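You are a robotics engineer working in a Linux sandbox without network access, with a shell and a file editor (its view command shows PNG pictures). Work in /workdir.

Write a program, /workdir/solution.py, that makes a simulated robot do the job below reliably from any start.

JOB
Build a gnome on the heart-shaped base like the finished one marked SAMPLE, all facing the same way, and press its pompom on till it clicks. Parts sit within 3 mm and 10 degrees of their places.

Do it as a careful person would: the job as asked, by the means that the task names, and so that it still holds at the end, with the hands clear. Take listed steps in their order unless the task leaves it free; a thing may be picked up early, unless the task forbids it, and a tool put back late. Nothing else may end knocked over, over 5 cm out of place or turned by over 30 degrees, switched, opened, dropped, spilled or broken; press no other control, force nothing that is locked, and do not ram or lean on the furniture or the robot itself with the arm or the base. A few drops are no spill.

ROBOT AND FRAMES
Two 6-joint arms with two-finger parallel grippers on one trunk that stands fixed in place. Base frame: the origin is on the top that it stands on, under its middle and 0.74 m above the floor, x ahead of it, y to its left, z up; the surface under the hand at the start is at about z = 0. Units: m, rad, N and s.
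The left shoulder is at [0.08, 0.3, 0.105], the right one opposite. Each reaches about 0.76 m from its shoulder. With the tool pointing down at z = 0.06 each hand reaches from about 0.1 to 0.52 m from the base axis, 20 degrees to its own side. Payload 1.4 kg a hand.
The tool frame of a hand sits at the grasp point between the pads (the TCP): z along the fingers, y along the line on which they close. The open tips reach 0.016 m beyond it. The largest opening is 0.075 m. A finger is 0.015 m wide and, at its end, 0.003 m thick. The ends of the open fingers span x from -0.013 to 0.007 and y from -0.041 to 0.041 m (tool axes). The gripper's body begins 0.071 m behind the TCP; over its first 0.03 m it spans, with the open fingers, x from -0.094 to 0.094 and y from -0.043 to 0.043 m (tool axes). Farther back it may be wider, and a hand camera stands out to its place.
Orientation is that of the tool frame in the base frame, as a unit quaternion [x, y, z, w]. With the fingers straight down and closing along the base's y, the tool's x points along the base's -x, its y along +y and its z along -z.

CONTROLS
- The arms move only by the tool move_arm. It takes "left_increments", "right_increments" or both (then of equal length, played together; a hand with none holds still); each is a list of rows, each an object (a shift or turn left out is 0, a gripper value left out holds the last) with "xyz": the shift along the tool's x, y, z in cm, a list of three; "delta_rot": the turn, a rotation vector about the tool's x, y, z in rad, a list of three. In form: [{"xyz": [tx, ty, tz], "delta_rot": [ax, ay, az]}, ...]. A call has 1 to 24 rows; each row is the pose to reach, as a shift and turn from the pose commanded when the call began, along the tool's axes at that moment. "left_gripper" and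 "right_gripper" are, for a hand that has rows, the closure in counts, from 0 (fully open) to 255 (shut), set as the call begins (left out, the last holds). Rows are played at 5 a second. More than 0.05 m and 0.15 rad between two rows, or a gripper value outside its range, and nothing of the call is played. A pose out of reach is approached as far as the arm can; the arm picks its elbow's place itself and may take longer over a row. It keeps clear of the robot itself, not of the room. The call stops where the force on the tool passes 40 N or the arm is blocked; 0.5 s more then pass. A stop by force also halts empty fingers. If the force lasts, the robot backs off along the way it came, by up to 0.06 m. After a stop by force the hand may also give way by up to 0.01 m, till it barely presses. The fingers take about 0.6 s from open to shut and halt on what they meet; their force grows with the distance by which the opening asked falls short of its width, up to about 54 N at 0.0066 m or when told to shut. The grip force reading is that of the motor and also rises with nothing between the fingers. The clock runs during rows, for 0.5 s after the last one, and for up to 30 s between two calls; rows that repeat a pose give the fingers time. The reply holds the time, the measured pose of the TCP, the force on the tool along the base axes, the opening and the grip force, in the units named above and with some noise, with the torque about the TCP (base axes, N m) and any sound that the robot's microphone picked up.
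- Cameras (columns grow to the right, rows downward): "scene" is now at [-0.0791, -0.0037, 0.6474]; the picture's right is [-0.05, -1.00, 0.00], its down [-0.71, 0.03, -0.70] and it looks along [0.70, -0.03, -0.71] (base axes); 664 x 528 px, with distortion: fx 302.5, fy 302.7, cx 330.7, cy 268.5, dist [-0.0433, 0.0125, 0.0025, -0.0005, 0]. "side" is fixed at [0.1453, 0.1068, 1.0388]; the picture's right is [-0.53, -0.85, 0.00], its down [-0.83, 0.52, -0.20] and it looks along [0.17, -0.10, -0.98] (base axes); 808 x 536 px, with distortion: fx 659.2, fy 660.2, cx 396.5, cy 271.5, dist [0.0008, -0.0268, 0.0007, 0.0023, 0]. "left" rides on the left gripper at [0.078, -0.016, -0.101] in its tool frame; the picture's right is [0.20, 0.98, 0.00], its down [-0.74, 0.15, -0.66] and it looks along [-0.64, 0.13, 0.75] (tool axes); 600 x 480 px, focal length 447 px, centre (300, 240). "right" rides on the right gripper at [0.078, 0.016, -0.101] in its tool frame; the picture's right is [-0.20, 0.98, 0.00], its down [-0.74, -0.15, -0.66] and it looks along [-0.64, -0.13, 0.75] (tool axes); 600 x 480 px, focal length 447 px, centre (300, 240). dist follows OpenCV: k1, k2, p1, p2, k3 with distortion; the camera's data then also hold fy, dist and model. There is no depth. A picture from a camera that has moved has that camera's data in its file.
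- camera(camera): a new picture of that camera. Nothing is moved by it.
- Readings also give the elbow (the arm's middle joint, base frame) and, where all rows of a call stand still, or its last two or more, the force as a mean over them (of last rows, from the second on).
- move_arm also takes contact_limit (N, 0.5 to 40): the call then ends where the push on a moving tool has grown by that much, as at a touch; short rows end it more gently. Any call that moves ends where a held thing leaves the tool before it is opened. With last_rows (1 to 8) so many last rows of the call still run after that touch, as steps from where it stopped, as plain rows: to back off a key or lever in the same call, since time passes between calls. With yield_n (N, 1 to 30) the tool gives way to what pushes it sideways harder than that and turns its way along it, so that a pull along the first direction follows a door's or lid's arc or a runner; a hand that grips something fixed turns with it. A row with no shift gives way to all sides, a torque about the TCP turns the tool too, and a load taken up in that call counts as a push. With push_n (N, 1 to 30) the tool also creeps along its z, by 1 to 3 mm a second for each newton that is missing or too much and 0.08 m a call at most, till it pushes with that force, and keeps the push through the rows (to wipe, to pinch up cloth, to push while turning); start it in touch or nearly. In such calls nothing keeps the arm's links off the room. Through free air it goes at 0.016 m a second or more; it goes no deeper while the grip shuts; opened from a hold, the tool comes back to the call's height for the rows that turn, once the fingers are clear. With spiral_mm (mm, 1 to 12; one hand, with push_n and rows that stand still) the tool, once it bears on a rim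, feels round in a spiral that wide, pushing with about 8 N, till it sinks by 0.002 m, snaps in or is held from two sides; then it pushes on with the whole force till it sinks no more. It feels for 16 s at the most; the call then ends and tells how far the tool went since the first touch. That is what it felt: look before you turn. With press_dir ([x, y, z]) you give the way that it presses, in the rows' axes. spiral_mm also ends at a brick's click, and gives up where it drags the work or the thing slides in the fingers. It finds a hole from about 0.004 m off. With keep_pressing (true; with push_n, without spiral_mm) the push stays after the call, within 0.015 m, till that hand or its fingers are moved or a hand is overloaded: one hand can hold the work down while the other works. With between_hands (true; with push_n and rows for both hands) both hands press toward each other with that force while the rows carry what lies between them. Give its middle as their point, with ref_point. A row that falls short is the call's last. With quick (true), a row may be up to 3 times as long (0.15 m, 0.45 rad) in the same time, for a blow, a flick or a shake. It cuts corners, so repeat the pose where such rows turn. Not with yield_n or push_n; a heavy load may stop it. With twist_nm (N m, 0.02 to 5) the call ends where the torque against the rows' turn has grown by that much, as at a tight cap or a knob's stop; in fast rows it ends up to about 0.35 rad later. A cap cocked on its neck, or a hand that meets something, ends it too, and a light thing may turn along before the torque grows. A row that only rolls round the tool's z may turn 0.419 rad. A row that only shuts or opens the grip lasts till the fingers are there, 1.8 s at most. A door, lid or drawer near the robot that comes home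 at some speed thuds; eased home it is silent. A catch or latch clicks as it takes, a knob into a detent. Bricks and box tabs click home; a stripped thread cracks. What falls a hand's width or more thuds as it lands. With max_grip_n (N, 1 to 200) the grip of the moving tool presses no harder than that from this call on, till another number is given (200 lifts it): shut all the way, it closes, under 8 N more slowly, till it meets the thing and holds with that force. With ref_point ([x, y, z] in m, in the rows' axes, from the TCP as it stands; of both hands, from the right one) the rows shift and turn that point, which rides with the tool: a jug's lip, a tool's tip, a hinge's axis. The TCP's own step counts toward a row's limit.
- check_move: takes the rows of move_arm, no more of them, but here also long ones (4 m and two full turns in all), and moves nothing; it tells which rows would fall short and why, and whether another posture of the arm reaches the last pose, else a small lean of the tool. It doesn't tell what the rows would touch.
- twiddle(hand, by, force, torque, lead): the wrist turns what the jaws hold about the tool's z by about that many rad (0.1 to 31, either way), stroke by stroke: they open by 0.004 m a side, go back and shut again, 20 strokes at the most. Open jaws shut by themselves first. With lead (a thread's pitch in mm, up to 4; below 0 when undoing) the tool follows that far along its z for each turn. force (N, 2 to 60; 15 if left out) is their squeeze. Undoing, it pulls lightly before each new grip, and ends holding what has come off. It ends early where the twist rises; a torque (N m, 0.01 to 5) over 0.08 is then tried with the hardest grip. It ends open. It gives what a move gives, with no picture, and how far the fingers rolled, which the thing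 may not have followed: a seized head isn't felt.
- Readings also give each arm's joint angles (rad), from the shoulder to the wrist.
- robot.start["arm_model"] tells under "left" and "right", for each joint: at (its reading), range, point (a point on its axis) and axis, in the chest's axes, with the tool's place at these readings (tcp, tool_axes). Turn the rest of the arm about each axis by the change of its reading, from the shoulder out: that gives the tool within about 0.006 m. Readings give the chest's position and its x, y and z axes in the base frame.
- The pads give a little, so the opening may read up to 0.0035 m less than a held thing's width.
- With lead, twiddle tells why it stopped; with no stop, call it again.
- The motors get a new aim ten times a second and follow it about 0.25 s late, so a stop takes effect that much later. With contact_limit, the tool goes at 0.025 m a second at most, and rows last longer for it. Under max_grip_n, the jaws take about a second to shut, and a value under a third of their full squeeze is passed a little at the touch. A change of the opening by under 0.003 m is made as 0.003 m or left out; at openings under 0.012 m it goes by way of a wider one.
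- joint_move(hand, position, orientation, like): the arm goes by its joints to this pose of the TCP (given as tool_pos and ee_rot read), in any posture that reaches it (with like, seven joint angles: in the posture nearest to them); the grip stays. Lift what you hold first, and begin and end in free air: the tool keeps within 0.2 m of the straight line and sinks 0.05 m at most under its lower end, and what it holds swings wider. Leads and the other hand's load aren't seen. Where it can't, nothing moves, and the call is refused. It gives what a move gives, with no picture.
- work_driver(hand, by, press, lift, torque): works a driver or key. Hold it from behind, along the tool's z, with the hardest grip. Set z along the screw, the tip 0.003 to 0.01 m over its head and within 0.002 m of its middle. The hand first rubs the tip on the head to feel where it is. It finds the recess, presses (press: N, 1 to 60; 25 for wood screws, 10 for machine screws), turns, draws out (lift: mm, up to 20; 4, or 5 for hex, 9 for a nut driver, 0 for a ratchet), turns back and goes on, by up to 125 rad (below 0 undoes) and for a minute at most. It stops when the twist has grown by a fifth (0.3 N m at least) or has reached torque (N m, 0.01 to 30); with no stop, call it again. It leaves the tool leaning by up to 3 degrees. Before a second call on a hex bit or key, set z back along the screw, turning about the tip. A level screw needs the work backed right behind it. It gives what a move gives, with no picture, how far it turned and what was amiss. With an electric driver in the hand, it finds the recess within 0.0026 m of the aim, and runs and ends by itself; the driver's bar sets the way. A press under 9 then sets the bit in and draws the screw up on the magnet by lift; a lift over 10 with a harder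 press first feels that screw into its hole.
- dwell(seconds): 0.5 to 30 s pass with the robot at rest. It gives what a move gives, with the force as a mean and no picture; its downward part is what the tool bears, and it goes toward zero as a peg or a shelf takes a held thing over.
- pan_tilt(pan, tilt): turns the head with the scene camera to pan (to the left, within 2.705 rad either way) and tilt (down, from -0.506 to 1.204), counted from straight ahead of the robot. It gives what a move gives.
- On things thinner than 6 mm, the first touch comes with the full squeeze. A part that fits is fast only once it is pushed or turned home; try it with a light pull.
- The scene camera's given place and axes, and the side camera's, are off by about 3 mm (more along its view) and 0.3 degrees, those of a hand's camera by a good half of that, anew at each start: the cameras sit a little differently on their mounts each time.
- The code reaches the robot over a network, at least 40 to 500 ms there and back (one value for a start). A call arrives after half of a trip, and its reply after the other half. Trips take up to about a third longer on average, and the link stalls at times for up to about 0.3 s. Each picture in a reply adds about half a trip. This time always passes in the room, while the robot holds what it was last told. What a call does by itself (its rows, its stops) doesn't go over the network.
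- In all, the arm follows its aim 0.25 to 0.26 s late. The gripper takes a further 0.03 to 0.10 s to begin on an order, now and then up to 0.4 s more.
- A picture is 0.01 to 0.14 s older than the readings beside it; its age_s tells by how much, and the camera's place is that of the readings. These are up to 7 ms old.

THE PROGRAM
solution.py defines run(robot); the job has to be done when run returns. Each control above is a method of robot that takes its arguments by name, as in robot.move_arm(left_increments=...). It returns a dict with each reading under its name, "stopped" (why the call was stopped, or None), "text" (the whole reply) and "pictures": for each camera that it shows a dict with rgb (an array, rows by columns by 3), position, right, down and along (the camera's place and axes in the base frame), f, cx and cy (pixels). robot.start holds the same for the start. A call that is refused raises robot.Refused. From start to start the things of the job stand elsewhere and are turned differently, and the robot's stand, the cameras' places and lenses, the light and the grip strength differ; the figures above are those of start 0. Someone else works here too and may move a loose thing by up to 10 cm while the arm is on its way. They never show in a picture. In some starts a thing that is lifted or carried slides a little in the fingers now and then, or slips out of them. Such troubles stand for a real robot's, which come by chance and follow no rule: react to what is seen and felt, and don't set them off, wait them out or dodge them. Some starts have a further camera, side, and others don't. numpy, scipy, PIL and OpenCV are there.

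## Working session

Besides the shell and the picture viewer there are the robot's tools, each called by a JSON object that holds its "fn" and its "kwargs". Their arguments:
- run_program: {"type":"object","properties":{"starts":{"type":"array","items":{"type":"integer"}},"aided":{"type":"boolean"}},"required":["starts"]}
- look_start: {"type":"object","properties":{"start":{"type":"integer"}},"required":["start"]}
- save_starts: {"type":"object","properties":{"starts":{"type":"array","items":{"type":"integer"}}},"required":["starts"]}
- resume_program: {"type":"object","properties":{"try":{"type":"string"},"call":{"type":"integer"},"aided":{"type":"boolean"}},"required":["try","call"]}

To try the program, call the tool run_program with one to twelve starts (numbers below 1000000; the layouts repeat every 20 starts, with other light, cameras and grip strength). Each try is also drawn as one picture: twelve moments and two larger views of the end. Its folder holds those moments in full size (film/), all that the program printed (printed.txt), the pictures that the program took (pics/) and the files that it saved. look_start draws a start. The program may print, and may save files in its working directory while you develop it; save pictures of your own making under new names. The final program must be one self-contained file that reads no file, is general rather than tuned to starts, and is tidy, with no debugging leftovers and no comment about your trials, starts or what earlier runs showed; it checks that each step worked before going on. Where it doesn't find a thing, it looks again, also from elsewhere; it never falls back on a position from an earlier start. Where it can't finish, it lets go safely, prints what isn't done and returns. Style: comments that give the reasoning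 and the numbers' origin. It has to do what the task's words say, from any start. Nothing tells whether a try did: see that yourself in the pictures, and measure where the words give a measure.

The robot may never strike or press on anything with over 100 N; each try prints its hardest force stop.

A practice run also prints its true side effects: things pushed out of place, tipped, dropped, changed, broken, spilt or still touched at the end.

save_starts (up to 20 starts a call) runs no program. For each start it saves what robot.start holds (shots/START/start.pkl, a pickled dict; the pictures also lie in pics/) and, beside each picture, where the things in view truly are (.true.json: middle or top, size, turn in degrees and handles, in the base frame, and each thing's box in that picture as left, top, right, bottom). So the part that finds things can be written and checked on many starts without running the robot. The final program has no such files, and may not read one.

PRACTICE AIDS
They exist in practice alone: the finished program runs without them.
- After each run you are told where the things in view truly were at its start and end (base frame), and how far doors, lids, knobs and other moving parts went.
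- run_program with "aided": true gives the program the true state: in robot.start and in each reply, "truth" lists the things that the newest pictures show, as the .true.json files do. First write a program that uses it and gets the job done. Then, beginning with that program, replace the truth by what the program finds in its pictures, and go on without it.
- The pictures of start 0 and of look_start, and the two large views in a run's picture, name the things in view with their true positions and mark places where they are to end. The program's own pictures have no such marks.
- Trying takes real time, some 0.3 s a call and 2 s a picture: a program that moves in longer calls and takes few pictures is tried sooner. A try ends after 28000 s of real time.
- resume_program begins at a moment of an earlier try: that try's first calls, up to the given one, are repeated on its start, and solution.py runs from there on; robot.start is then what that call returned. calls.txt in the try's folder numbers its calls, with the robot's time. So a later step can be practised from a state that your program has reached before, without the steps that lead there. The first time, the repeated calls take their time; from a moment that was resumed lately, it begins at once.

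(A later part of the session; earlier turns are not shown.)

```bash
cd /workdir; mkdir -p bak; cp -r src bak/src037; wc -l src/*; cat src/85_builder.py
```

```text
   136 src/10_geometry.py
    86 src/20_kinematics.py
   108 src/30_solids.py
   114 src/40_models.py
   217 src/50_edges.py
   315 src/55_belief.py
   152 src/60_search.py
   101 src/65_fallen.py
   128 src/70_room.py
   217 src/75_arms.py
   276 src/80_plans.py
   171 src/82_regrip.py
   218 src/84_lookout.py
   290 src/85_builder.py
  2529 total
# ---------------------------------------------------------------- the job

GRIP_FORCE = 40


class Builder(Lookout):
    """Sets the parts in their order. After trouble it withdraws, looks everything over and goes on from there."""

    def __init__(self, robot):
        super().__init__(robot)
        # For a hand that is closing in on something or passing it on, the shift that takes it clear.
        self.ways_out = {}

    def grasp(self, name, plan, stages):
        """Close a hand on a thing, looking again at each stage of the way in."""
        belief, arms, hand = self.belief, self.arms, plan.hand
        self.ways_out[hand] = belief.pose(name)[:3, :3] @ plan.away * LIFT
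        for back in stages:
            self.expect(hand, name)
            arms.glide(hand, tool_for(belief, name, plan, back))
        self.expect(hand, name)
        target, gauge = tool_for(belief, name, plan), np.diag(1 / sigmas(np.clip(plan.grip.width / 0.035, 0.6, 1.2), 1.5))
        arms.settle(hand, hand, target, gauge)
        if norm(twist_to(target, belief.pose(hand))[:3]) > 0.005:
            raise Trouble(f"the {hand} hand can't be brought to the {name}")
        width = arms.shut(hand, GRIP_FORCE)
        if abs(width - plan.grip.width) > min(0.004, 0.6 * plan.grip.width):
            self.lost.add(name)
            raise Trouble(f"the {hand} hand closed on {width / MM:.0f} mm, not on the {name}")
        del self.ways_out[hand]
        belief.hang(name, hand)
        belief.loosen(name, sigmas((0.4, 0.8, 0.4), 1))

    def take(self, name, plan):
        """Take hold of a thing where it stands or lies."""
        belief, arms, hand = self.belief, self.arms, plan.hand

        def posture(back):
            return belief.joints_for(hand, tool_for(belief, name, plan, back))

        if Room(belief, OTHER[hand], other_q=posture(LIFT)).clearance([belief.q[OTHER[hand]]])[0] < 0.06:
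            arms.park(OTHER[hand])
        if self.watch(hand, [name], put(belief.pose(name), MODELS[name][0].middle), near=posture(LIFT)):
            self.expect(hand, name)
        arms.go(hand, posture(LIFT), plan.opening, [posture(0)])
        self.grasp(name, plan, (HEADROOM, 0.005))

    def release(self, name, hand, parent):
        self.belief.hang(name, parent)
        self.arms.open(hand, opening_for(self.belief.width(hand)))
        self.arms.rise(hand, 0.03)

    def turn_base(self, yaw):
        """Turn the base by its post, sliding it on the table, as far toward a yaw as there is room for."""
        belief, arms = self.belief, self.arms
        for _ in range(5):
            turn = wrap(yaw - yaw_of(belief.pose("base")))
            plan, shift = plan_base(belief, turn) if abs(turn) > 3 * DEG else (None, None)
            if plan is None:
                return
            self.take("base", plan)
            hand, start, grip = plan.hand, belief.pose("base"), inv(belief.local["base"])
            # Drawn up by 6 mm, the soft arm takes most of the base's weight, so that it slides and doesn't tip.
            poses = sweep_of(shifted(start, 0.006 * UP), shift, plan.turn, 3 + int(abs(plan.turn) / 0.08))
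            arms.follow(hand, [T @ grip for T in [poses[0], *poses]], free=False)
            self.look(hand, "base")
            level_pose = standing(*belief.pose("base")[:2, 3], -MM, yaw_of(start) + plan.turn)
            arms.glide(hand, level_pose @ inv(belief.local["base"]), 0.003, free=False)
            self.release("base", hand, None)
            belief.stand("base", 0, sigmas((1.5, 1.5, 0.2), (0.05, 0.05, 1)))
            self.expect(hand, "base")

    def pick(self, name, plan):
        belief = self.belief
        self.take(name, plan)
        # A part that is stuck on its way down has to come right off again.
        miss = twist_to(belief.pose(name), seat_of(belief, name))
        stuck = HANDLING[name].entry + HEADROOM - miss[2] if norm(miss[:2]) < 0.008 else 0
        self.arms.rise(plan.hand, max(LIFT, stuck))
        self.expect(plan.hand, name)

    def hand_over(self, name, plan):
        belief, arms, giver = self.belief, self.arms, OTHER[plan.hand]
        arms.meet(giver, plan.meeting, inv(belief.pose(giver)) @ tool_for(belief, name, plan, RUN_IN), plan.opening)
        self.expect(giver, name)
        self.ways_out[giver] = np.zeros(3)
        self.grasp(name, plan, (LIFT, HEADROOM, 0.008))
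        self.ways_out[plan.hand], self.ways_out[giver] = np.zeros(3), -RUN_IN * belief.pose(giver)[:3, 2]
        arms.open(giver, opening_for(belief.width(giver), SNUG))
        arms.shift(giver, self.ways_out[giver])
        self.ways_out.clear()
        self.expect(plan.hand, name)
        arms.park(giver)

    def fetch(self, name):
        """Get a part into a hand by a grip that can set it, and give the plan for that."""
        belief = self.belief
        for _ in range(7):
            holder, plan = belief.root(name), plan_for(belief, name)
            # These two have their holes underneath, out of sight, so after a fall those are looked at last thing.
            if holder and plan and name in belief.fallen & {"hat", "pompom"}:
                belief.suspect(name)
            if holder and name in belief.spins:
                self.examine(name)
                plan = plan_for(belief, name)
            if holder and plan:
                return plan
            plan = plan or plan_regrip(belief, name)
            if plan is None:
                break
            if holder:
                self.hand_over(name, plan)
            else:
                self.pick(name, plan)
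        # It is laid down if it is held, and found anew.
        self.lost.add(name)
        raise Trouble(f"no grip reaches the {name} and its place")

    def inspect(self, name, hand):
        """Look with both hands' cameras at a part and the thing that takes it."""
        wanted = {name, SEAT[name][0]}
        missing = wanted - self.look(hand, *wanted) - self.look(OTHER[hand], *wanted)
        if missing:
            self.lost |= missing & {name}
            raise Trouble(f"neither hand's camera shows the {' and the '.join(missing)}")

    def enter(self, name, hand, place):
        """Bring a part's hole over its post, or its peg over its hole, and feel whether it goes in.

        The stroke is made by the shoulder alone: that is nearly upright, and the only line that the arm keeps exactly.
        """
        belief, arms = self.belief, self.arms
        entry, play, _ = HANDLING[name]

        def sunk():
            return twist_to(place(entry), belief.pose(name))[2]

        # After a failure it is tried round about, in case the pictures mislead a little.
        for aside in np.vstack([[0, 0], [0, 0], circle(0.6, corners=6)[[0, 3, 1, 4, 2, 5]], circle(1.2, corners=6)]):
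            for again in range(5):
                stroke = belief.joint_effects(hand, name)[:, 1]
                gauge = np.diag(1 / np.r_[0.5 * np.array(play), sigmas(2, 1.3)[2:]]) @ both(place(0)[:3, :3].T)
                gauge[:2, 2] -= gauge[:2, :2] @ stroke[:2] / stroke[2]
                hover = nudged(place(entry) @ pose(p=[*(aside * play), 0]), stroke / stroke[2] * 0.004)
                if again and abs(gauge @ twist_to(hover, belief.pose(name))).max() < 1.3:
                    break
                arms.settle(hand, name, hover, gauge)
                self.inspect(name, hand)
            if abs(gauge @ twist_to(hover, belief.pose(name))).max() > 6:
                raise Trouble(f"the {name} can't be brought over its place")
            start = belief.q[hand]
            # Where it lands on the rim instead, the millimetres too many press with some 0.6 N each.
            for depth in (0.0055, 0.009):
                if sunk() < 0.003:
                    arms.nudge(hand, (sunk() - depth) / stroke[2] * np.eye(6)[1], free=False)
            belief.loosen("base", sigmas((0.2, 0.2, 0), (0, 0, 0.2)))
            belief.loosen(name, sigmas(0.1, 0.2))
            self.inspect(name, hand)
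            if sunk() > 0.002:
                return
            arms.nudge(hand, (start - belief.q[hand]) * np.eye(6)[1])
        if name in ROUND:
            belief.suspect(name)
        raise Trouble(f"the {name} doesn't go in")

    def insert(self, name, plan):
        """Set a held part in its place, while the other hand's camera watches from the side."""
        belief, arms, hand, entry = self.belief, self.arms, plan.hand, HANDLING[name].entry

        def place(height):
            return shifted(seat_of(belief, name, plan.turn), height * UP)

        def tool(height):
            return place(height) @ inv(belief.local[name])

        def miss(height):
            return twist_to(belief.pose(name), place(height))

        low, arms.clicked = belief.joints_for(hand, tool(0)), False
        arms.go(hand, belief.joints_for(hand, tool(entry + HEADROOM)), then=[low])
        hovering = belief.supposing(postures={hand: belief.joints_for(hand, tool(entry))})
        self.watch(OTHER[hand], [name, SEAT[name][0]], place(entry)[:3, 3], [hovering.pose(hand + " camera")[:3, 3]], [low])
        self.inspect(name, hand)
        arms.glide(hand, tool(entry + 0.007), 0.006)
        self.inspect(name, hand)
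        self.enter(name, hand, place)
        drop = lowest_release(Room(belief, hand, touching=[name], loaded=False), tool(0), entry) or 0
        while miss(drop)[2] > 0.002:
            before = miss(drop)[2]
            arms.glide(hand, tool(drop + max(0, before - 0.025)), 0.006, free=before > 0.025)
            if before - miss(drop)[2] < min(0.5 * before, 0.008):
                break
        belief.loosen("base", sigmas((1, 1, 0), (0, 0, 1)))
        self.inspect(name, hand)
        if name == "pompom":
            self.press(hand)
        self.release(name, hand, "base")
        belief.place(name, "base", inv(belief.pose("base")) @ place(0), sigmas((0.3, 0.3, 0.2), (0.3, 0.3, 2)))
        belief.loosen("base", sigmas((1, 1, 0), (0, 0, 1)))
        self.seated.add(name)
        self.inspect(name, hand)
        if name != "pompom" and not self.sits(name):
            self.seated.remove(name)
            raise Trouble(f"the {name} hasn't gone home")

    def press(self, hand):
        """Press the pompom on, harder step by step, till it clicks. Such a fit takes 5 to 25 N."""
        arms, start = self.arms, self.belief.q[hand]
        for force in range(4, 36, 3):
            if not arms.clicked:
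                arms.bear(hand, "pompom", start, force)
        arms.bear(hand, "pompom", start, 0)
        if not arms.clicked:
            raise Trouble("the pompom doesn't click")

    def lay_down(self, hand):
        """Let go of a part just over a free spot of the table."""
        name, T = self.belief.held(hand), free_spot(self.belief, hand)
        self.arms.go(hand, self.belief.joints_for(hand, shifted(T, LIFT * UP)))
        self.arms.glide(hand, T, free=False)
        self.release(name, hand, None)
        self.lost.add(name)

    def withdraw(self):
        """After trouble: keep a part that is still held, let go of all else, and go back out and up."""
        belief, arms, passing = self.belief, self.arms, len(self.ways_out) > 1
        for hand in SIDE:
            name = belief.held(hand)
            if name == "base":
                belief.hang(name, None)
                belief.stand(name, 0, NUDGE)
            elif name == "pompom" and arms.clicked:
                belief.hang(name, "base")
                self.seated.add(name)
            elif name and arms.shut(hand, GRIP_FORCE) < 0.002:
                # It may have upset other parts in its fall.
                belief.remove(name)
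                self.lost.add(name)
                self.unsure |= set(SEAT) - (self.seated - UNTHREADED)
            if not belief.held(hand) and belief.opening[hand] < 0.07:
                arms.open(hand, opening_for(belief.width(hand), SNUG))
            if hand in self.ways_out:
                arms.shift(hand, self.ways_out.pop(hand))
            T = belief.pose(hand)
            heights = [z for z in np.arange(0.01, 0.24 - T[2, 3], 0.01) if column(belief, hand, T, [z])]
            if heights and not passing and not arms.is_parked(hand):
                arms.rise(hand, heights[-1], 0.015)

    def work(self):
        """Go on with the job from wherever it stands."""
        belief = self.belief
        self.withdraw()
        belief.remove("stray")
        self.survey()
        if not self.acquainted:
            self.acquaint()
        # The survey has found the fixtures anew, and a pompom that has clicked is fast.
        self.lost -= {*FIXTURES, *self.seated & {"pompom"}}
        for hand in SIDE:
            if belief.held(hand) in self.lost:
                self.lay_down(hand)
        self.review()
        for name in SEAT:
            if name not in self.seated and name != "pompom" and not belief.root(name) and self.sits(name):
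                belief.hang(name, "base")
                self.seated.add(name)
            if name not in self.seated:
                if "hat" not in self.seated:
                    self.turn_base(best_yaw(belief, name))
                self.insert(name, self.fetch(name))
        # The parts that the post doesn't hold are checked once more.
        self.unsure |= UNTHREADED
        self.review()
        loose = {name for name in UNTHREADED if not self.sits(name)}
        self.seated = self.seated - UNTHREADED | UNTHREADED - loose
        if loose:
            raise Trouble(f"the {' and the '.join(loose)} must be set again")
        for hand in SIDE:
            self.arms.park(hand)

    def build(self):
        """Work till the gnome is done, or till eight troubles have come with no part gained. Gives the last trouble."""
        troubles = []
        while troubles.count(len(self.seated)) < 8 and len(troubles) < 30:
            try:
                return self.work()
            except (Trouble, self.robot.Refused) as trouble:
                troubles.append(len(self.seated))
                last = trouble
        return last
```

```bash
cd /workdir; cat src/84_lookout.py
```

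```text
# ---------------------------------------------------------------- looking

# How far a thing may be off without notice: sliding in the fingers, standing free, or seated.
SLIDE = sigmas(3, 5)
NUDGE = sigmas((4, 4, 0.1), (0.05, 0.05, 4))
RATTLE = sigmas((0.4, 0.4, 4), (1, 1, 2))
# Pan and tilt of the head. The first view holds the whole table; the others are for looking again.
HEAD_VIEWS = ((-0.08, 0.9), (-0.5, 0.95), (0.35, 0.95), (0, 1.15), (-0.1, 0.7))


class Lookout:
    """Keeps the belief true by the cameras, and finds what is not where it was."""

    def __init__(self, robot):
        self.robot, self.belief = robot, Belief(robot.start)
        self.arms = Arms(robot, self.belief)
        self.latest = {hand: Picture(robot.start["pictures"][hand]) for hand in SIDE}
        self.head_view, self.first_colours, self.acquainted = None, None, False
        # Parts that are in place, that have yet to be seen again, and that were not where they should be.
        self.seated, self.unsure, self.lost = set(), set(SEAT), set()

    def picture(self, camera):
        return Picture(self.robot.camera(camera=camera)["pictures"][camera])

    def leeway(self, name):
        if name in self.seated:
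            return RATTLE
        return SLIDE if self.belief.parent[name] in SIDE or name in self.belief.fallen else NUDGE

    def look(self, hand, *wanted):
        """Learn from a hand's camera. Gives the things that it shows where they are now believed."""
        belief, camera = self.belief, hand + " camera"
        picture = self.latest[hand] = self.picture(hand)
        if not belief.held(hand):
            belief.see(picture, camera, hand + " fingers")
        leeways = {name: self.leeway(name) for name in belief.things() if name != "stray"}
        seen = belief.see_all(picture, camera, leeways, wanted)
        self.unsure -= seen
        return seen

    def view(self, hand, name):
        return View(self.latest[hand], self.belief.pose(hand + " camera"), self.belief.screens(name))

    def expect(self, hand, name):
        if name not in self.look(hand, name):
            self.lost.add(name)
            raise Trouble(f"the {hand} camera doesn't show the {name} where it should be")

    def watch(self, hand, names, focus, besides=(), others=(), near=None):
        """Bring an empty hand's camera to a view of some things, if possible one close to the posture `near`."""
        belief = self.belief
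        near, room = belief.q[hand] if near is None else near, Room(belief, hand)
        views = viewpoints(belief, self.latest[hand], hand, names, focus, besides, others)
        views.sort(key=lambda view: 3 * room.sweep(view[1], near) - view[0])
        return any(self.arms.travel(hand, q, FULL_OPENING) for _, q in views[:6])

    def look_round(self, name, focus, count, besides=()):
        """Look at a thing from one new side after another. Yields the hand whose camera has just looked."""
        belief = self.belief
        hands = sorted((hand for hand in SIDE if not belief.held(hand)), key=lambda hand: norm(focus - arm_foot(hand)))
        for _ in range(count):
            hand = next((hand for hand in hands if self.watch(hand, [name], focus, besides)), None)
            if hand is None:
                return
            self.look(hand, name)
            besides = [*besides, belief.pose(hand + " camera")[:3, 3]]
            yield hand

    def head_pictures(self):
        """Pictures from the head in one view after another, with the arms out of the way."""
        for view in HEAD_VIEWS:
            for hand in SIDE:
                self.arms.park(hand)
            if view != self.head_view:
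                self.robot.pan_tilt(pan=view[0], tilt=view[1])
            picture = self.picture("scene")
            if view != self.head_view:
                self.belief.place("scene camera", None, picture.told, sigmas(4, 0.35))
            self.head_view = view
            yield picture

    def locate(self, picture, name):
        """Find a board, the base or the sample in the head's picture: where it was, or else anywhere."""
        belief = self.belief
        if name in belief.local and belief.see(picture, "scene camera", name, NUDGE):
            return True
        T = Search(belief, picture, "scene camera", name).best()
        if T is None:
            return False
        for part, (board, spot) in STOCK.items():
            if board == name and name not in belief.local:
                belief.place(part, board, offset(spot), sigmas((1, 1, 0.2), (0.1, 0.1, 1)))
        belief.sight(name, "scene camera", T, sigmas((3, 3, 0.2), (0.05, 0.05, 4)))
        belief.see(picture, "scene camera", name)
        return True

    def survey(self):
        belief, missing = self.belief, FIXTURES
        for picture in self.head_pictures():
            missing = [name for name in missing if not self.locate(picture, name)]
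            if self.first_colours is None and "beard board" not in missing:
                belief.wall = find_wall(belief, picture)
                self.first_colours = {self.head_view: Search(belief, picture, "scene camera", "base").colours}
            if not missing:
                return
        raise Trouble(f"the {' and the '.join(missing)} can't be found")

    def acquaint(self):
        """Show each hand's camera some large things, from which the errors of its arm are first learnt."""
        for hand, names in (("left", ["beard board", "body", "shoes"]), ("right", ["hat board", "hat", "pompom"]),
                            ("right", ["sample"])):
            if self.watch(hand, names, self.belief.pose(names[0])[:3, 3] + 0.03 * UP):
                self.expect(hand, names[0])
        self.acquainted = True

    def sits(self, name):
        """Whether a part is in its place. The job allows 3 mm and 10 degrees."""
        T, (core, _) = inv(seat_of(self.belief, name)) @ self.belief.pose(name), CORES[name]
        return (norm(put(T, core) - core) < 2.5 * MM and tilt_of(T) < (20 if name in BALL_HEIGHT else 8) * DEG
                and (name in ROUND or abs(yaw_of(T)) < 8 * DEG))

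    def review(self):
        """Look at each part that is in doubt, from a second side if need be, and find those that are lost."""
        for name in SEAT:
            if name in self.unsure - self.lost:
                focus = put(self.belief.pose(name), CORES[name][0])
                if not any(name not in self.unsure for _ in self.look_round(name, focus, 2)):
                    self.lost.add(name)
        for name in SEAT:
            if name in self.lost:
                self.find(name)

    def sightings(self, name, poses):
        """Lines of sight (from, to) along which something has a part's colour; the hands look behind things."""
        belief = self.belief
        for picture in self.head_pictures():
            search = Search(belief, picture, "scene camera", name, self.first_colours.get(self.head_view))
            spots = search.blobs(poses)
            # In its stock or its place a part hardly stands out from what holds it, so those are tried in any case.
            spots[1:1] = [put(T, CORES[name][0]) for T in poses]
            yield from ((search.eye[:3, 3], spot) for spot in spots)
        for thing in FIXTURES:
            for hand in self.look_round(thing, belief.pose(thing)[:3, 3], 2):
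                search = Search(belief, self.latest[hand], hand + " camera", name)
                yield from ((search.eye[:3, 3], spot) for spot in search.blobs(poses)[:1])

    def find(self, name):
        """Find a lost part, however it lies. It may also have dropped back into its stock, or into its place."""
        belief, tried = self.belief, []
        belief.remove(name)
        self.seated.discard(name)
        poses = [belief.pose(parent) @ offset(spot) for parent, spot in (STOCK[name], SEAT[name])
                 if parent in self.seated or parent in FIXTURES]
        for origin, spot in self.sightings(name, poses):
            if all(norm(spot - other) > 0.02 for other in tried):
                tried.append(spot)
                if self.identify(name, origin, spot, poses):
                    self.lost.discard(name)
                    self.unsure.discard(name)
                    return
        raise Trouble(f"the {name} can't be found")

    def identify(self, name, origin, spot, poses):
        """Look closely at something seen along a line. If it is the part, learn how it lies."""
        belief, views = self.belief, []
        belief.place("stray", None, pose(p=spot - 0.012 * UP), np.zeros(6))
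        for hand in self.look_round("stray", spot, 3, [origin]):
            views.append(self.view(hand, "stray"))
            if len(views) > 1:
                quality, fits = how_it_lies(belief, name, origin, spot, views, poses)
                # False fits reach 0.4. One that is only a little better needs the third view.
                if quality > (0.58 if len(views) == 2 else 0.47):
                    break
        else:
            return False
        belief.remove("stray")
        belief.place(name, hand + " camera", inv(views[-1].eye) @ fits[-1], sigmas(1, 2))
        belief.hang(name, None)
        belief.fallen.add(name)
        if name in SPINS:
            belief.suspect(name)
            belief.spins[name] += sum(spin_evidence(name, T, view) for T, view in zip(fits, views))
            self.decide(name)
        # A flat part's height matters to the grip, and what it lies on tells that best.
        points = put(belief.pose(name), np.vstack([piece.points for piece in belief.model(name)]))
        afloat = (points[:, 2] - ground(belief, points[:, :2])).min()
        belief.local[name] = shifted(belief.local[name], -afloat * (abs(afloat) < 0.002) * UP)
        return True

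    def decide(self, name, margin=SURE):
        """Settle a part's spin if the evidence on it is clear."""
        spin, lead = likeliest_spin(name, self.belief.spins[name])
        if lead >= margin:
            self.belief.respin(name, spin)
        return lead >= margin

    def examine(self, name):
        """Show a held part to the other hand's camera, from side after side, till its spin is clear."""
        belief, holder = self.belief, self.belief.root(name)
        watcher = OTHER[holder]
        for count in range(6):
            posture, tool = showing(belief, self.latest[watcher], name)
            if posture is None:
                break
            self.arms.meet(holder, posture, tool, FULL_OPENING)
            # The holder's own camera has always the same view.
            for hand in (watcher,) if count else (holder, watcher):
                if name in self.look(hand, name):
                    belief.spins[name] += spin_evidence(name, belief.pose(name), self.view(hand, name))
            if self.decide(name):
                break
        # What never shows lies under a finger; the likeliest spin then says so.
        if name in belief.spins:
            self.decide(name, 0)
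        self.look(watcher, name)
        self.arms.park(watcher)
```

```bash
cd /workdir; cat src/75_arms.py src/80_plans.py
```

```text
# ---------------------------------------------------------------- moving

# Newton metres for each radian that a joint is off its command, as the wrist's force reading shows.
STIFFNESS = np.array([80, 80, 80, 40, 10, 10])


class Trouble(Exception):
    """A step did not work. The things are looked over again before the next try."""


class Lag:
    """How far each joint stays behind its command: by its sag, and by its friction in the way it last went.

    Both grow with the lever of the weight on the joint; the numbers are fitted to the joints' readings.
    A small Kalman filter per joint follows the rest: an offset that wanders, and a factor on the friction.
    """

    FRICTION = np.array([3.7, 3, 10, 6.8, 4.7, 6.3]) * 1e-3
    FRICTION_PER_LEVER = np.array([0, 39, 0, 22, 105, 0]) * 1e-3
    SAG_PER_LEVER = np.array([0, -9.5, -7, -45, -65, 0]) * 1e-3
    WANDER = np.array([2, 2.5, 3.5, 4, 2.5, 2.5]) * 1e-3

    def __init__(self, hand):
        self.hand, self.way, self.values = hand, np.zeros(6), np.c_[np.zeros(6), np.ones(6)]
        self.P = np.array([np.diag([wander, 0.15]) ** 2 for wander in self.WANDER])

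    def friction(self, q):
        return self.FRICTION + self.FRICTION_PER_LEVER * abs(weight_levers(self.hand, q))

    def rates(self, q):
        return np.c_[np.ones(6), self.way * self.friction(q)]

    def lead(self, q):
        return self.SAG_PER_LEVER * weight_levers(self.hand, q) + (self.rates(q) * self.values).sum(1)

    def turn(self, q, step):
        """A joint that turns back has to cross its friction; the command does that at three times the pace."""
        self.way = (self.way + 3 * step / self.friction(q)).clip(-1, 1)

    def learn(self, q, miss, went):
        self.P[:, 0, 0] += self.WANDER ** 2 * min(1, 0.12 + 4 * norm(went))
        PH = np.einsum("jab,jb->ja", self.P, self.rates(q)) * (abs(self.way) > 0.9)[:, None]
        # Each move lands some 3.5 mrad off by chance.
        gain = PH / ((PH * self.rates(q)).sum(1) + 0.0035 ** 2)[:, None]
        # A joint that has not stirred was short by more than it shows.
        miss = miss + 0.003 * self.way * (abs(went) < 0.001)
        self.values = (self.values + gain * miss.clip(-0.015, 0.015)[:, None]).clip([-0.015, 0.5], [0.015, 1.8])
        self.P = self.P - gain[:, :, None] * PH[:, None, :]


class Arms:
    """Moves the arms through joint postures, and tells the belief what they read.

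    `goal` is the posture meant. `command` runs ahead of it by the lag; rows count from there.
    """

    def __init__(self, robot, belief):
        self.robot, self.belief, self.reply = robot, belief, robot.start
        self.goal, self.command = dict(belief.q), dict(belief.q)
        self.lag, self.clicked = {hand: Lag(hand) for hand in SIDE}, False

    def call(self, hand, commands, options):
        back = inv(forward(hand, self.command[hand]))
        rows = [{"xyz": (100 * row[:3, 3]).tolist(), "delta_rot": turn_of(row[:3, :3]).tolist()}
                for row in (back @ forward(hand, q) for q in commands)]
        self.reply = self.robot.move_arm(**{hand + "_increments": rows}, **options)
        self.command[hand], self.belief.opening[hand] = commands[-1], self.reply[hand + "_gripper_width"]
        self.clicked |= any(sound in str(self.reply.get("heard")) for sound in ("snap", "click"))
        # An arm at rest creeps toward its command, by millimetres in a minute.
        self.belief.moved(OTHER[hand], [read_joints(self.reply, OTHER[hand])])
        return read_joints(self.reply, hand)

    def play(self, hand, postures, way=None, free=True, **options):
        """Go through postures and come to rest. What a `free` tool then misses by is due to the lag.

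        `way` says which way each joint is to push; at 0 its friction holds it.
        """
        lag, start, commands = self.lag[hand], self.belief.q[hand], [self.command[hand]]
        for q in [*postures, postures[-1]]:
            lag.turn(q, q - self.goal[hand])
            self.goal[hand], lag.way = q, lag.way if way is None else way
            # A row may be 0.05 m and 0.15 rad long.
            step = twist_to(forward(hand, q + lag.lead(q)), forward(hand, commands[-1]))
            count = 1 + int(max(norm(step[:3]) / 0.045, norm(step[3:]) / 0.135))
            commands += list(np.linspace(commands[-1], q + lag.lead(q), count + 1)[1:])
        for first in range(1, len(commands), 24):
            q = self.call(hand, commands[first:first + 24], options)
            if self.reply["stopped"]:
                # After a stop the robot counts from where the arm is.
                lag.way = np.zeros(6)
                self.give_up(hand, q, q, f"was stopped: {self.reply['stopped']}")
            if "out of reach" in self.reply["text"]:
                self.belief.barred.append((hand, postures[-1]))
                self.give_up(hand, q, q + lag.lead(q), "can't reach its aim")
            # Lag alone leaves a joint 0.03 rad short at the most.
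            if free and abs(q - commands[first:first + 24][-1]).max() > 0.06:
                q = self.call(hand, commands[first - 1:first + 24][-2::-1], {})
                self.give_up(hand, q, q + lag.lead(q), "met something")
        self.belief.moved(hand, np.array(postures) + q - postures[-1])
        if free:
            lag.learn(q, self.goal[hand] - q, q - start)
            self.goal[hand] = q

    def give_up(self, hand, q, command, why):
        self.belief.moved(hand, [q])
        self.goal[hand], self.command[hand] = q, command
        raise Trouble(f"the {hand} arm {why}")

    def eased(self, hand, start, end, pace=0.04):
        """Rows along a straight line in joint space, starting and ending slowly."""
        poses = [forward(hand, q) for q in np.linspace(start, end, 9)]
        steps = 8 * np.array([twist_to(b, a) for a, b in zip(poses, poses[1:])])
        count = 1 + int(np.pi / 2 * max(norm(steps[:, :3], 1).max() / pace, norm(steps[:, 3:], 1).max() / (2.6 * pace)))
        return [start + (end - start) * (1 - np.cos(np.pi * (k + 1) / count)) / 2 for k in range(count)]

    def travel(self, hand, goal, opening=None):
        """Go to a posture by a way that is clear of everything; False if there is none."""
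        way = Room(self.belief, hand, opening).route(goal)
        if way is None:
            return False
        rows = []
        for q in way:
            rows += self.eased(hand, rows[-1] if rows else self.belief.q[hand], q)
        self.play(hand, rows, **({} if opening is None else {hand + "_gripper": self.counts(opening)}))
        return True

    def go(self, hand, q, opening=None, then=()):
        """Travel to a posture. The other arm is parked if it is in the way of that or of the postures `then`."""
        belief, other = self.belief, OTHER[hand]
        crowded = any(Room(belief, other, other_q=later).clearance([belief.q[other]])[0] < 0.015 for later in (q, *then))
        if crowded or not self.travel(hand, q, opening):
            self.travel(other, parked(other))
            if not self.travel(hand, q, opening):
                raise Trouble(f"the {hand} arm has no clear way")

    def is_parked(self, hand):
        return abs(self.belief.q[hand] - parked(hand)).max() < 0.05

    def park(self, hand):
        if not self.is_parked(hand):
            self.go(hand, parked(hand))

    def meet(self, holder, posture, T, opening):
        """Bring one arm to a posture, and then the other hand to a pose that is given in the first one's tool frame."""
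        hand = OTHER[holder]
        self.park(hand)
        self.go(holder, posture)
        if not self.travel(hand, self.belief.joints_for(hand, self.belief.pose(holder) @ T), opening):
            self.belief.barred.append((holder, posture))
            raise Trouble(f"the {hand} hand has no clear way to the {holder} one")

    def follow(self, hand, poses, free=True):
        """Take the tool through true poses."""
        postures = [self.belief.joints_for(hand, T) for T in poses]
        self.play(hand, [q.clip(JOINT_MIN + 0.015, JOINT_MAX - 0.015) for q in postures], free=free)

    def glide(self, hand, T, pace=0.01, free=True):
        """Take the tool in a straight line from its goal to a pose."""
        start = self.belief.tool_at(hand, self.goal[hand])
        twist = twist_to(T, start)
        count = 1 + int(max(norm(twist[:3]), 0.1 * norm(twist[3:])) / pace)
        self.follow(hand, [nudged(start, twist * (k + 1) / count) for k in range(count)], free)

    def shift(self, hand, way, pace=0.01):
        self.glide(hand, shifted(self.belief.tool_at(hand, self.goal[hand]), way), pace)

    def rise(self, hand, height, pace=0.01):
        self.shift(hand, height * UP, pace)

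    def nudge(self, hand, step, free=True):
        """Turn some joints a little. The others are left to their friction, which holds them dead still."""
        count = 1 + int(abs(step).max() / 0.008)
        self.play(hand, [self.belief.q[hand] + step * (k + 1) / count for k in range(count)], np.sign(step), free)

    def settle(self, hand, frame, target, gauge, tries=10):
        """Bring the tool, or the part that it holds, so near a pose that `gauge` times its miss is within 1.

        Each joint that turns lands a few mrad off, so only those turn that are needed and scatter least.
        """
        belief, friction = self.belief, self.lag[hand].friction(self.belief.q[hand])
        # The more friction a joint has, the farther it jumps when it breaks loose.
        scatter = friction / friction.mean()
        for attempt in range(tries + 1):
            miss = gauge @ twist_to(target, belief.pose(frame))
            if abs(miss).max() < 1 or attempt == tries:
                return abs(miss).max() < 1
            rates, options = gauge @ belief.joint_effects(hand, frame), []
            for chosen in product((0, 1), repeat=6):
                step = np.linalg.lstsq(rates * chosen, miss, rcond=1e-9)[0] * chosen
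                if abs(miss - rates @ step).max() < 0.75 and abs(step).max() < 0.2:
                    options.append((norm(rates * chosen * scatter) + 30 * norm(step), chosen, step))
            if not options:
                return False
            self.nudge(hand, min(options)[2])

    def bear(self, hand, frame, start, force):
        """Push down from the posture `start`, through the origin of a held part, with a force in newtons.

        A soft joint gives way by its torque over its stiffness. Commanding just that keeps the push upright.
        """
        torques = -force * self.belief.joint_effects(hand, frame)[2]
        rows = np.linspace(self.goal[hand], start + torques / STIFFNESS, 4)[1:]
        self.play(hand, rows, np.clip(torques / 0.3, -1, 1), free=False)

    @staticmethod
    def counts(opening):
        return int(np.clip(round(255 * (1 - opening / FULL_OPENING)), 0, 255))

    def open(self, hand, opening):
        self.play(hand, [self.belief.q[hand]] * 3, np.zeros(6), False, **{hand + "_gripper": self.counts(opening)})

    def shut(self, hand, force):
        """Shut the jaws, which takes them up to 2 s, and give the width between them."""
        self.play(hand, [self.belief.q[hand]] * 8, np.zeros(6), False, max_grip_n=force, **{hand + "_gripper": 255})
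        return self.belief.opening[hand]


# ---------------------------------------------------------------- grips
# A grip is a pose of the tool in the part's frame, with the width between the jaws.

Grip = namedtuple("Grip", "cost pose width")
ALL_ROUND = range(0, 360, 15)
BALL_PAD = (0.5, 0, 11.5)


def grips(width, heights, azimuths, pitches, pad=(0, 0, 9), axis=(0, 0)):
    """Grips to set a part with. The jaws close level on its axis; the fingers come from an azimuth
    (0 is from its front) and lean by a pitch, in degrees. The first azimuth and pitch are the best."""
    found = []
    for (height, azimuth), pitch in product(np.broadcast(heights, azimuths), pitches):
        R = attitude((90 + azimuth) * DEG, pitch * DEG)
        cost = abs(pitch - pitches[0]) / 30 + (abs(azimuth) / 25 if len(azimuths) < 12 else 0)
        found.append(Grip(cost, pose(R, (np.array([*axis, height]) - R @ pad) * MM), width * MM))
    return found


# Height above its seat at which a part meets its post, pin or hole; how far off it
# may then be along its own x and y (in metres); the grips to set it with.
Handling = namedtuple("Handling", "entry play grips")
HANDLING = {
    # Coming in aslant, a finger has to pass over a toe, so those grips are higher.
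    "shoes": Handling((POST_TOP - 20) * MM, (1.3 * MM,) * 2,
                      grips(42, (13, 13, 13, 16.5, 16.5, 19.5, 19.5), (0, 10, -10, 20, -20, 30, -30),
                            (50, 43, 36, 28, 20))),
    "body": Handling((POST_TOP - 36) * MM, (1.3 * MM,) * 2, grips(55, 20, ALL_ROUND, (42, 50, 35))),
    "beard": Handling((POST_TOP - 91) * MM, (1.3 * MM,) * 2, grips(45.1, 11.4, (0, 8, -8, 15, -15), (36, 43, 28, 50))),
    "nose": Handling(7.05 * MM, (0.75 * MM,) * 2, grips(19, 16, ALL_ROUND, (30, 38, 22, 46), BALL_PAD)),
    "stake": Handling(13 * MM, (0.45 * MM, 0.5 * MM), grips(54.2, 89, (0,), (12, 20, 5, 28, 36, 44))),
    "hat": Handling((POST_TOP - 103) * MM, (1.3 * MM,) * 2, grips(44.5, 13, ALL_ROUND, (46, 53, 40))),
    "pompom": Handling(8.9 * MM, (0.75 * MM,) * 2, grips(24.9, 11.5, ALL_ROUND, (42, 50, 34, 58), BALL_PAD)),
}
POST_GRIPS = grips(9, 118, (0, 90, 180, 270) * 3, (36, 28, 44, 52), axis=POST)[:16]

# A step of handling. `away` is the way from the grip to where the hand comes from, along the part's axes.
# `turn` is that of the part on its seat, or of the base; `meeting` the posture of a hand that hands over.
Plan = namedtuple("Plan", "cost hand grip opening away turn meeting", defaults=(UP, None, None))

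# A part is carried, and an empty hand comes in, this far above where it would touch.
HEADROOM = 0.02
LIFT = 0.04


def opening_for(width, spare=0.03):
    return min(FULL_OPENING, width + spare)


def tool_for(belief, name, plan, back=0.0):
    """The tool's pose for a plan's grip, or so far back on the way to it."""
    T = belief.pose(name)
    return shifted(T @ plan.grip.pose, T[:3, :3] @ plan.away * back)


def seat_of(belief, name, turn=0.0):
    parent, spot = SEAT[name]
    return belief.pose(parent) @ offset(spot) @ standing(0, 0, 0, turn)


def column(belief, hand, T, heights):
    """Postures for a pose of the tool raised by each of the heights, or None if one is out of reach."""
    postures = [belief.joints_for(hand, shifted(T, height * UP), 0.05) for height in heights]
    return None if any(q is None for q in postures) else postures


def strain(postures, clearance):
    """Cost of postures that come near a limit of the joints or near anything else."""
    postures = np.array(postures)
    spare = np.minimum(postures - JOINT_MIN, JOINT_MAX - postures).min()
    return max(0, 1 - spare / 0.25) + 0.6 * abs(postures[:, 4] - np.pi / 2).max() + max(0, 1 - clearance / 0.008)


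def lowest_release(room, T, entry):
    """How far above its seat the hand has to let a part go, for the post not to meet the gripper; or None."""
    for height in np.arange(0, min(0.036, entry / 3), 0.004):
        postures = column(room.belief, room.hand, T, [height])
        if postures and room.clearance(postures)[0] > (0.004 if height else 0.0008):
            return height
    return None


class Setting:
    """The ways in which one hand can set a part in its place."""

    def __init__(self, belief, name, hand):
        alone = belief.supposing({name: seat_of(belief, name)}, {OTHER[hand]: parked(OTHER[hand])})
        self.room, self.name, self.costs = Room(alone, hand, HANDLING[name].grips[0].width + 0.002, [name]), name, {}

    def cost(self, T):
        room, entry = self.room, HANDLING[self.name].entry
        # The hand comes from the gnome's front half, so that it doesn't hide the nose's hole behind the post.
        if self.name == "nose" and T[:3, 2] @ seat_of(room.belief, "nose")[:3, 1] < 0.2:
            return np.inf
        postures = column(room.belief, room.hand, T, (entry / 2, entry + HEADROOM))
        drop = lowest_release(room, T, entry) if postures else None
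        return np.inf if drop is None else drop / 0.025 + strain(postures, room.clearance(postures).min())

    def best(self, grip):
        """Cost and turn of the part for a grip."""
        belief, name, ways = self.room.belief, self.name, []
        # Body and hat look alike all round. They keep the front that the kit gave them, unless a fall has lost it.
        turns = ALL_ROUND if name in BALL_HEIGHT else ALL_ROUND[::6] if name in set(ROUND) & belief.fallen else [0]
        for turn in np.array(turns) * DEG:
            T = seat_of(belief, name, turn) @ grip.pose
            key = tuple(T.round(5).flat)
            if key not in self.costs:
                self.costs[key] = self.cost(T)
            ways.append((grip.cost + self.costs[key], turn))
        return min(ways)


def taking_cost(room, name, grip, away, spared=0.0):
    """Cost of closing a grip on a part where it lies and lifting it. The last `spared` metres may touch."""
    belief, T = room.belief, room.belief.pose(name)
    shifts = [T[:3, :3] @ away * back for back in (spared, HEADROOM, LIFT)] + [LIFT * UP]
    postures = [belief.joints_for(room.hand, shifted(T @ grip.pose, shift), 0.05) for shift in shifts]
    clearance = 0 if any(q is None for q in postures) else room.clearance(postures[:3]).min()
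    return strain(postures, clearance) if clearance > 0.0012 else np.inf


def grip_held(belief, name):
    """The grip by which a part is held. Its cost is infinite unless it is near one to set the part with."""
    T, listed = inv(belief.local[name]), HANDLING[name].grips
    miss, cost = min((abs(twist_to(T, grip.pose) / sigmas(8, 14)).max(), grip.cost) for grip in listed)
    return Grip(cost if miss < 1 else np.inf, T, belief.width(belief.parent[name]))


def ranked(plans):
    return sorted((plan for plan in plans if plan.cost < np.inf), key=lambda plan: plan.cost)


def cheapest(plans):
    return next(iter(ranked(plans)), None)


def plan_for(belief, name):
    """The best hand and grip that take a part from where it is and set it in its place, or None."""
    holder, plans = belief.root(name), []
    for hand in [holder] if holder else SIDE:
        setting, opening = Setting(belief, name, hand), opening_for(HANDLING[name].grips[0].width)
        taking = Room(belief.supposing(postures={OTHER[hand]: parked(OTHER[hand])}), hand, opening)
        for grip in [grip_held(belief, name)] if holder else HANDLING[name].grips:
            cost = 0 if holder else taking_cost(taking, name, grip, UP)
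            if cost + grip.cost < np.inf:
                more, turn = setting.best(grip)
                plans.append(Plan(cost + more, hand, grip, opening, UP, turn))
    return cheapest(plans)


def ways_to_end(belief, name):
    """A plan for each hand and grip that could set a part, however it came by it."""
    plans = []
    for hand in SIDE:
        setting = Setting(belief, name, hand)
        for grip in HANDLING[name].grips:
            cost, turn = setting.best(grip)
            plans.append(Plan(cost, hand, grip, opening_for(grip.width, SNUG), -grip.pose[:3, 2], turn))
    return ranked(plans)


# ---------------------------------------------------------------- turning the base

def sweep_of(start, shift, turn, count):
    """Poses of the base while it is shifted and turned evenly."""
    return [nudged(start, np.r_[shift, 0, 0, 0, turn] * share) for share in np.linspace(0, 1, count)]


def plate_clearance(belief, poses):
    rim = np.vstack([put(T, level(mirrored(HEART), z) * MM) for T in poses for z in (10, 20)])
    return min(piece.distance(put(inv(belief.pose(name)), rim)).min() for name in belief.things()
               if name not in belief.family("base") and belief.root(name) is None
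               for piece in MODELS[name] if isinstance(piece, Solid))


def plan_turn(belief, shift, turn):
    """The best hand and grip on the post for shifting and turning the base, or None."""
    plans, opening = [], opening_for(POST_GRIPS[0].width)
    poses = sweep_of(belief.pose("base"), shift, turn, 5)
    for hand in [hand for hand in SIDE if not belief.held(hand)]:
        alone = belief.supposing(postures={OTHER[hand]: parked(OTHER[hand])})
        for grip in POST_GRIPS:
            columns = [column(belief, hand, T @ grip.pose, (0, 0.03)) for T in poses]
            if all(columns):
                clearance = min(Room(alone.supposing({"base": poses[k]}), hand, opening).clearance(columns[k]).min()
                                for k in (0, 2, 4))
                if clearance > 0.003:
                    plans.append(Plan(grip.cost + strain(sum(columns, []), clearance), hand, grip, opening, UP, turn))
    return cheapest(plans)


def plan_base(belief, turn):
    """A plan and a shift for the whole turn, or else for as much of it as can be made; or two Nones."""
    start = belief.pose("base")
    for share in (1, 0.6, 0.35):
        for shift in np.vstack([[0, 0], circle(0.012, corners=8), circle(0.025, corners=8)]):
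            if plate_clearance(belief, sweep_of(start, shift, share * turn, 12)[3:]) > 0.012:
                plan = plan_turn(belief, shift, share * turn)
                if plan:
                    return plan, shift
                break
    return None, None


def best_yaw(belief, name):
    """How the base had best stand for a part. Before the hat covers the post, it is to face as the sample does."""
    T, final = belief.pose("base"), yaw_of(belief.pose("sample"))
    facing = abs(wrap(yaw_of(T) - final)) < 5 * DEG
    if name == "hat":
        return yaw_of(T) if facing else final
    # A turn now costs 0.8, and so does one that remains to be made. Going from hand to hand costs 4.
    options = [(0.8 * (not facing), yaw_of(T))] + [(0.8, final)] * (not facing)
    options += [(1.6 + abs(more) / 200, final + more * DEG) for more in (-25, 25, -50, 50, -75, 75)]
    best = np.inf, yaw_of(T)
    for cost, yaw in sorted(options):
        if cost < best[0]:
            turned = belief.supposing({"base": standing(*T[:3, 3], yaw)})
            plan = plan_for(turned, name)
            if plan is None and cost + 4 < best[0]:
                plan, cost = cheapest(ways_to_end(turned, name)), cost + 4
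            if plan and cost + plan.cost < best[0] and (yaw == yaw_of(T) or plan_base(belief, wrap(yaw - yaw_of(T)))[0]):
                best = cost + plan.cost, yaw
    return best[1]


def free_spot(belief, hand):
    """A pose of the tool that has the held part, or the fingers, just over the table and far from all else."""
    room, found = Room(belief, hand), []
    for (x, y), pitch in product(TABLE_TOP[:, 40:130:10, 70:-70:10].reshape(2, -1).T, (0.2, 0.7)):
        R = attitude(np.arctan2(y - arm_foot(hand)[1], x - arm_foot(hand)[0]), pitch)
        T = pose(R, (x, y, 0.002 - (room.own[:, :3] @ R[2] - room.own[:, 3]).min()))
        postures = column(belief, hand, T, (0, LIFT))
        if postures and room.clearance(postures[1:])[0] > 0.02:
            found.append((min(solids_gap(model, spheres_at(back @ T, room.own)) for model, back in room.things), T))
    if not found:
        raise Trouble(f"there is no room to lay the {belief.held(hand)} down")
    return max(found, key=lambda spot: spot[0])[1]


# ---------------------------------------------------------------- viewpoints

def aiming(R, focus, distance, dip):
    """A hand camera's pose. The fingers hide its picture's lower part, so the focus goes above the middle."""
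    return pose(R, focus - distance * R @ unit([0, -dip, 1]))


def view_merit(belief, lens, hand, q, names, focus, besides):
    """How much of the named things a posture shows; best seen crosswise to cameras at `besides`."""
    belief = belief.supposing(postures={hand: q})
    eye = belief.pose(hand + " camera")
    merit = sum(np.log(3 + len(outline(lens, eye, MODELS[name], belief.pose(name), belief.screens(name), 4)[0]))
                for name in names)
    ray = unit(focus - eye[:3, 3])
    if besides:
        across = min(norm(np.cross(unit(ray * [1, 1, 0]), unit((focus - spot) * [1, 1, 0]))) for spot in besides)
        merit += 2 * np.log(0.1 + across)
        around = focus + level(circle(0.012, corners=8), 0.003)
        merit -= 4 * hidden(around, eye, belief.screens(names[0])).mean()
    # Looking down by 30 degrees shows both the heights of things and their tops.
    return merit - ((np.arcsin(-ray[2]) - 30 * DEG) / (30 * DEG)) ** 2


def viewpoints(belief, lens, hand, names, focus, besides, others):
    """(merit, posture) for a hand's camera to watch things from. `others` are postures that the other arm will take."""
    rooms = [Room(belief, hand, FULL_OPENING, other_q=q) for q in (belief.q[OTHER[hand]], *others)]
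    mount, found = belief.local[hand + " camera"], []
    plane = np.arctan2(*(focus - arm_foot(hand))[1::-1])
    for azimuth, pitch, distance, dip in product(range(-84, 85, 12), (15, 28, 40, 52), (0.21, 0.25, 0.29, 0.34), (0.1, 0.3)):
        T = aiming(attitude(plane + azimuth * DEG, pitch * DEG) @ mount[:3, :3], focus, distance, dip) @ inv(mount)
        q = belief.joints_for(hand, T, 0.08)
        # The fingers stay above small things that may stand about unseen.
        if q is not None and T[2, 3] > 0.06 and all(room.clearance([q])[0] > 0.018 for room in rooms):
            found.append((view_merit(belief, lens, hand, q, names, focus, besides), q))
    return found
```

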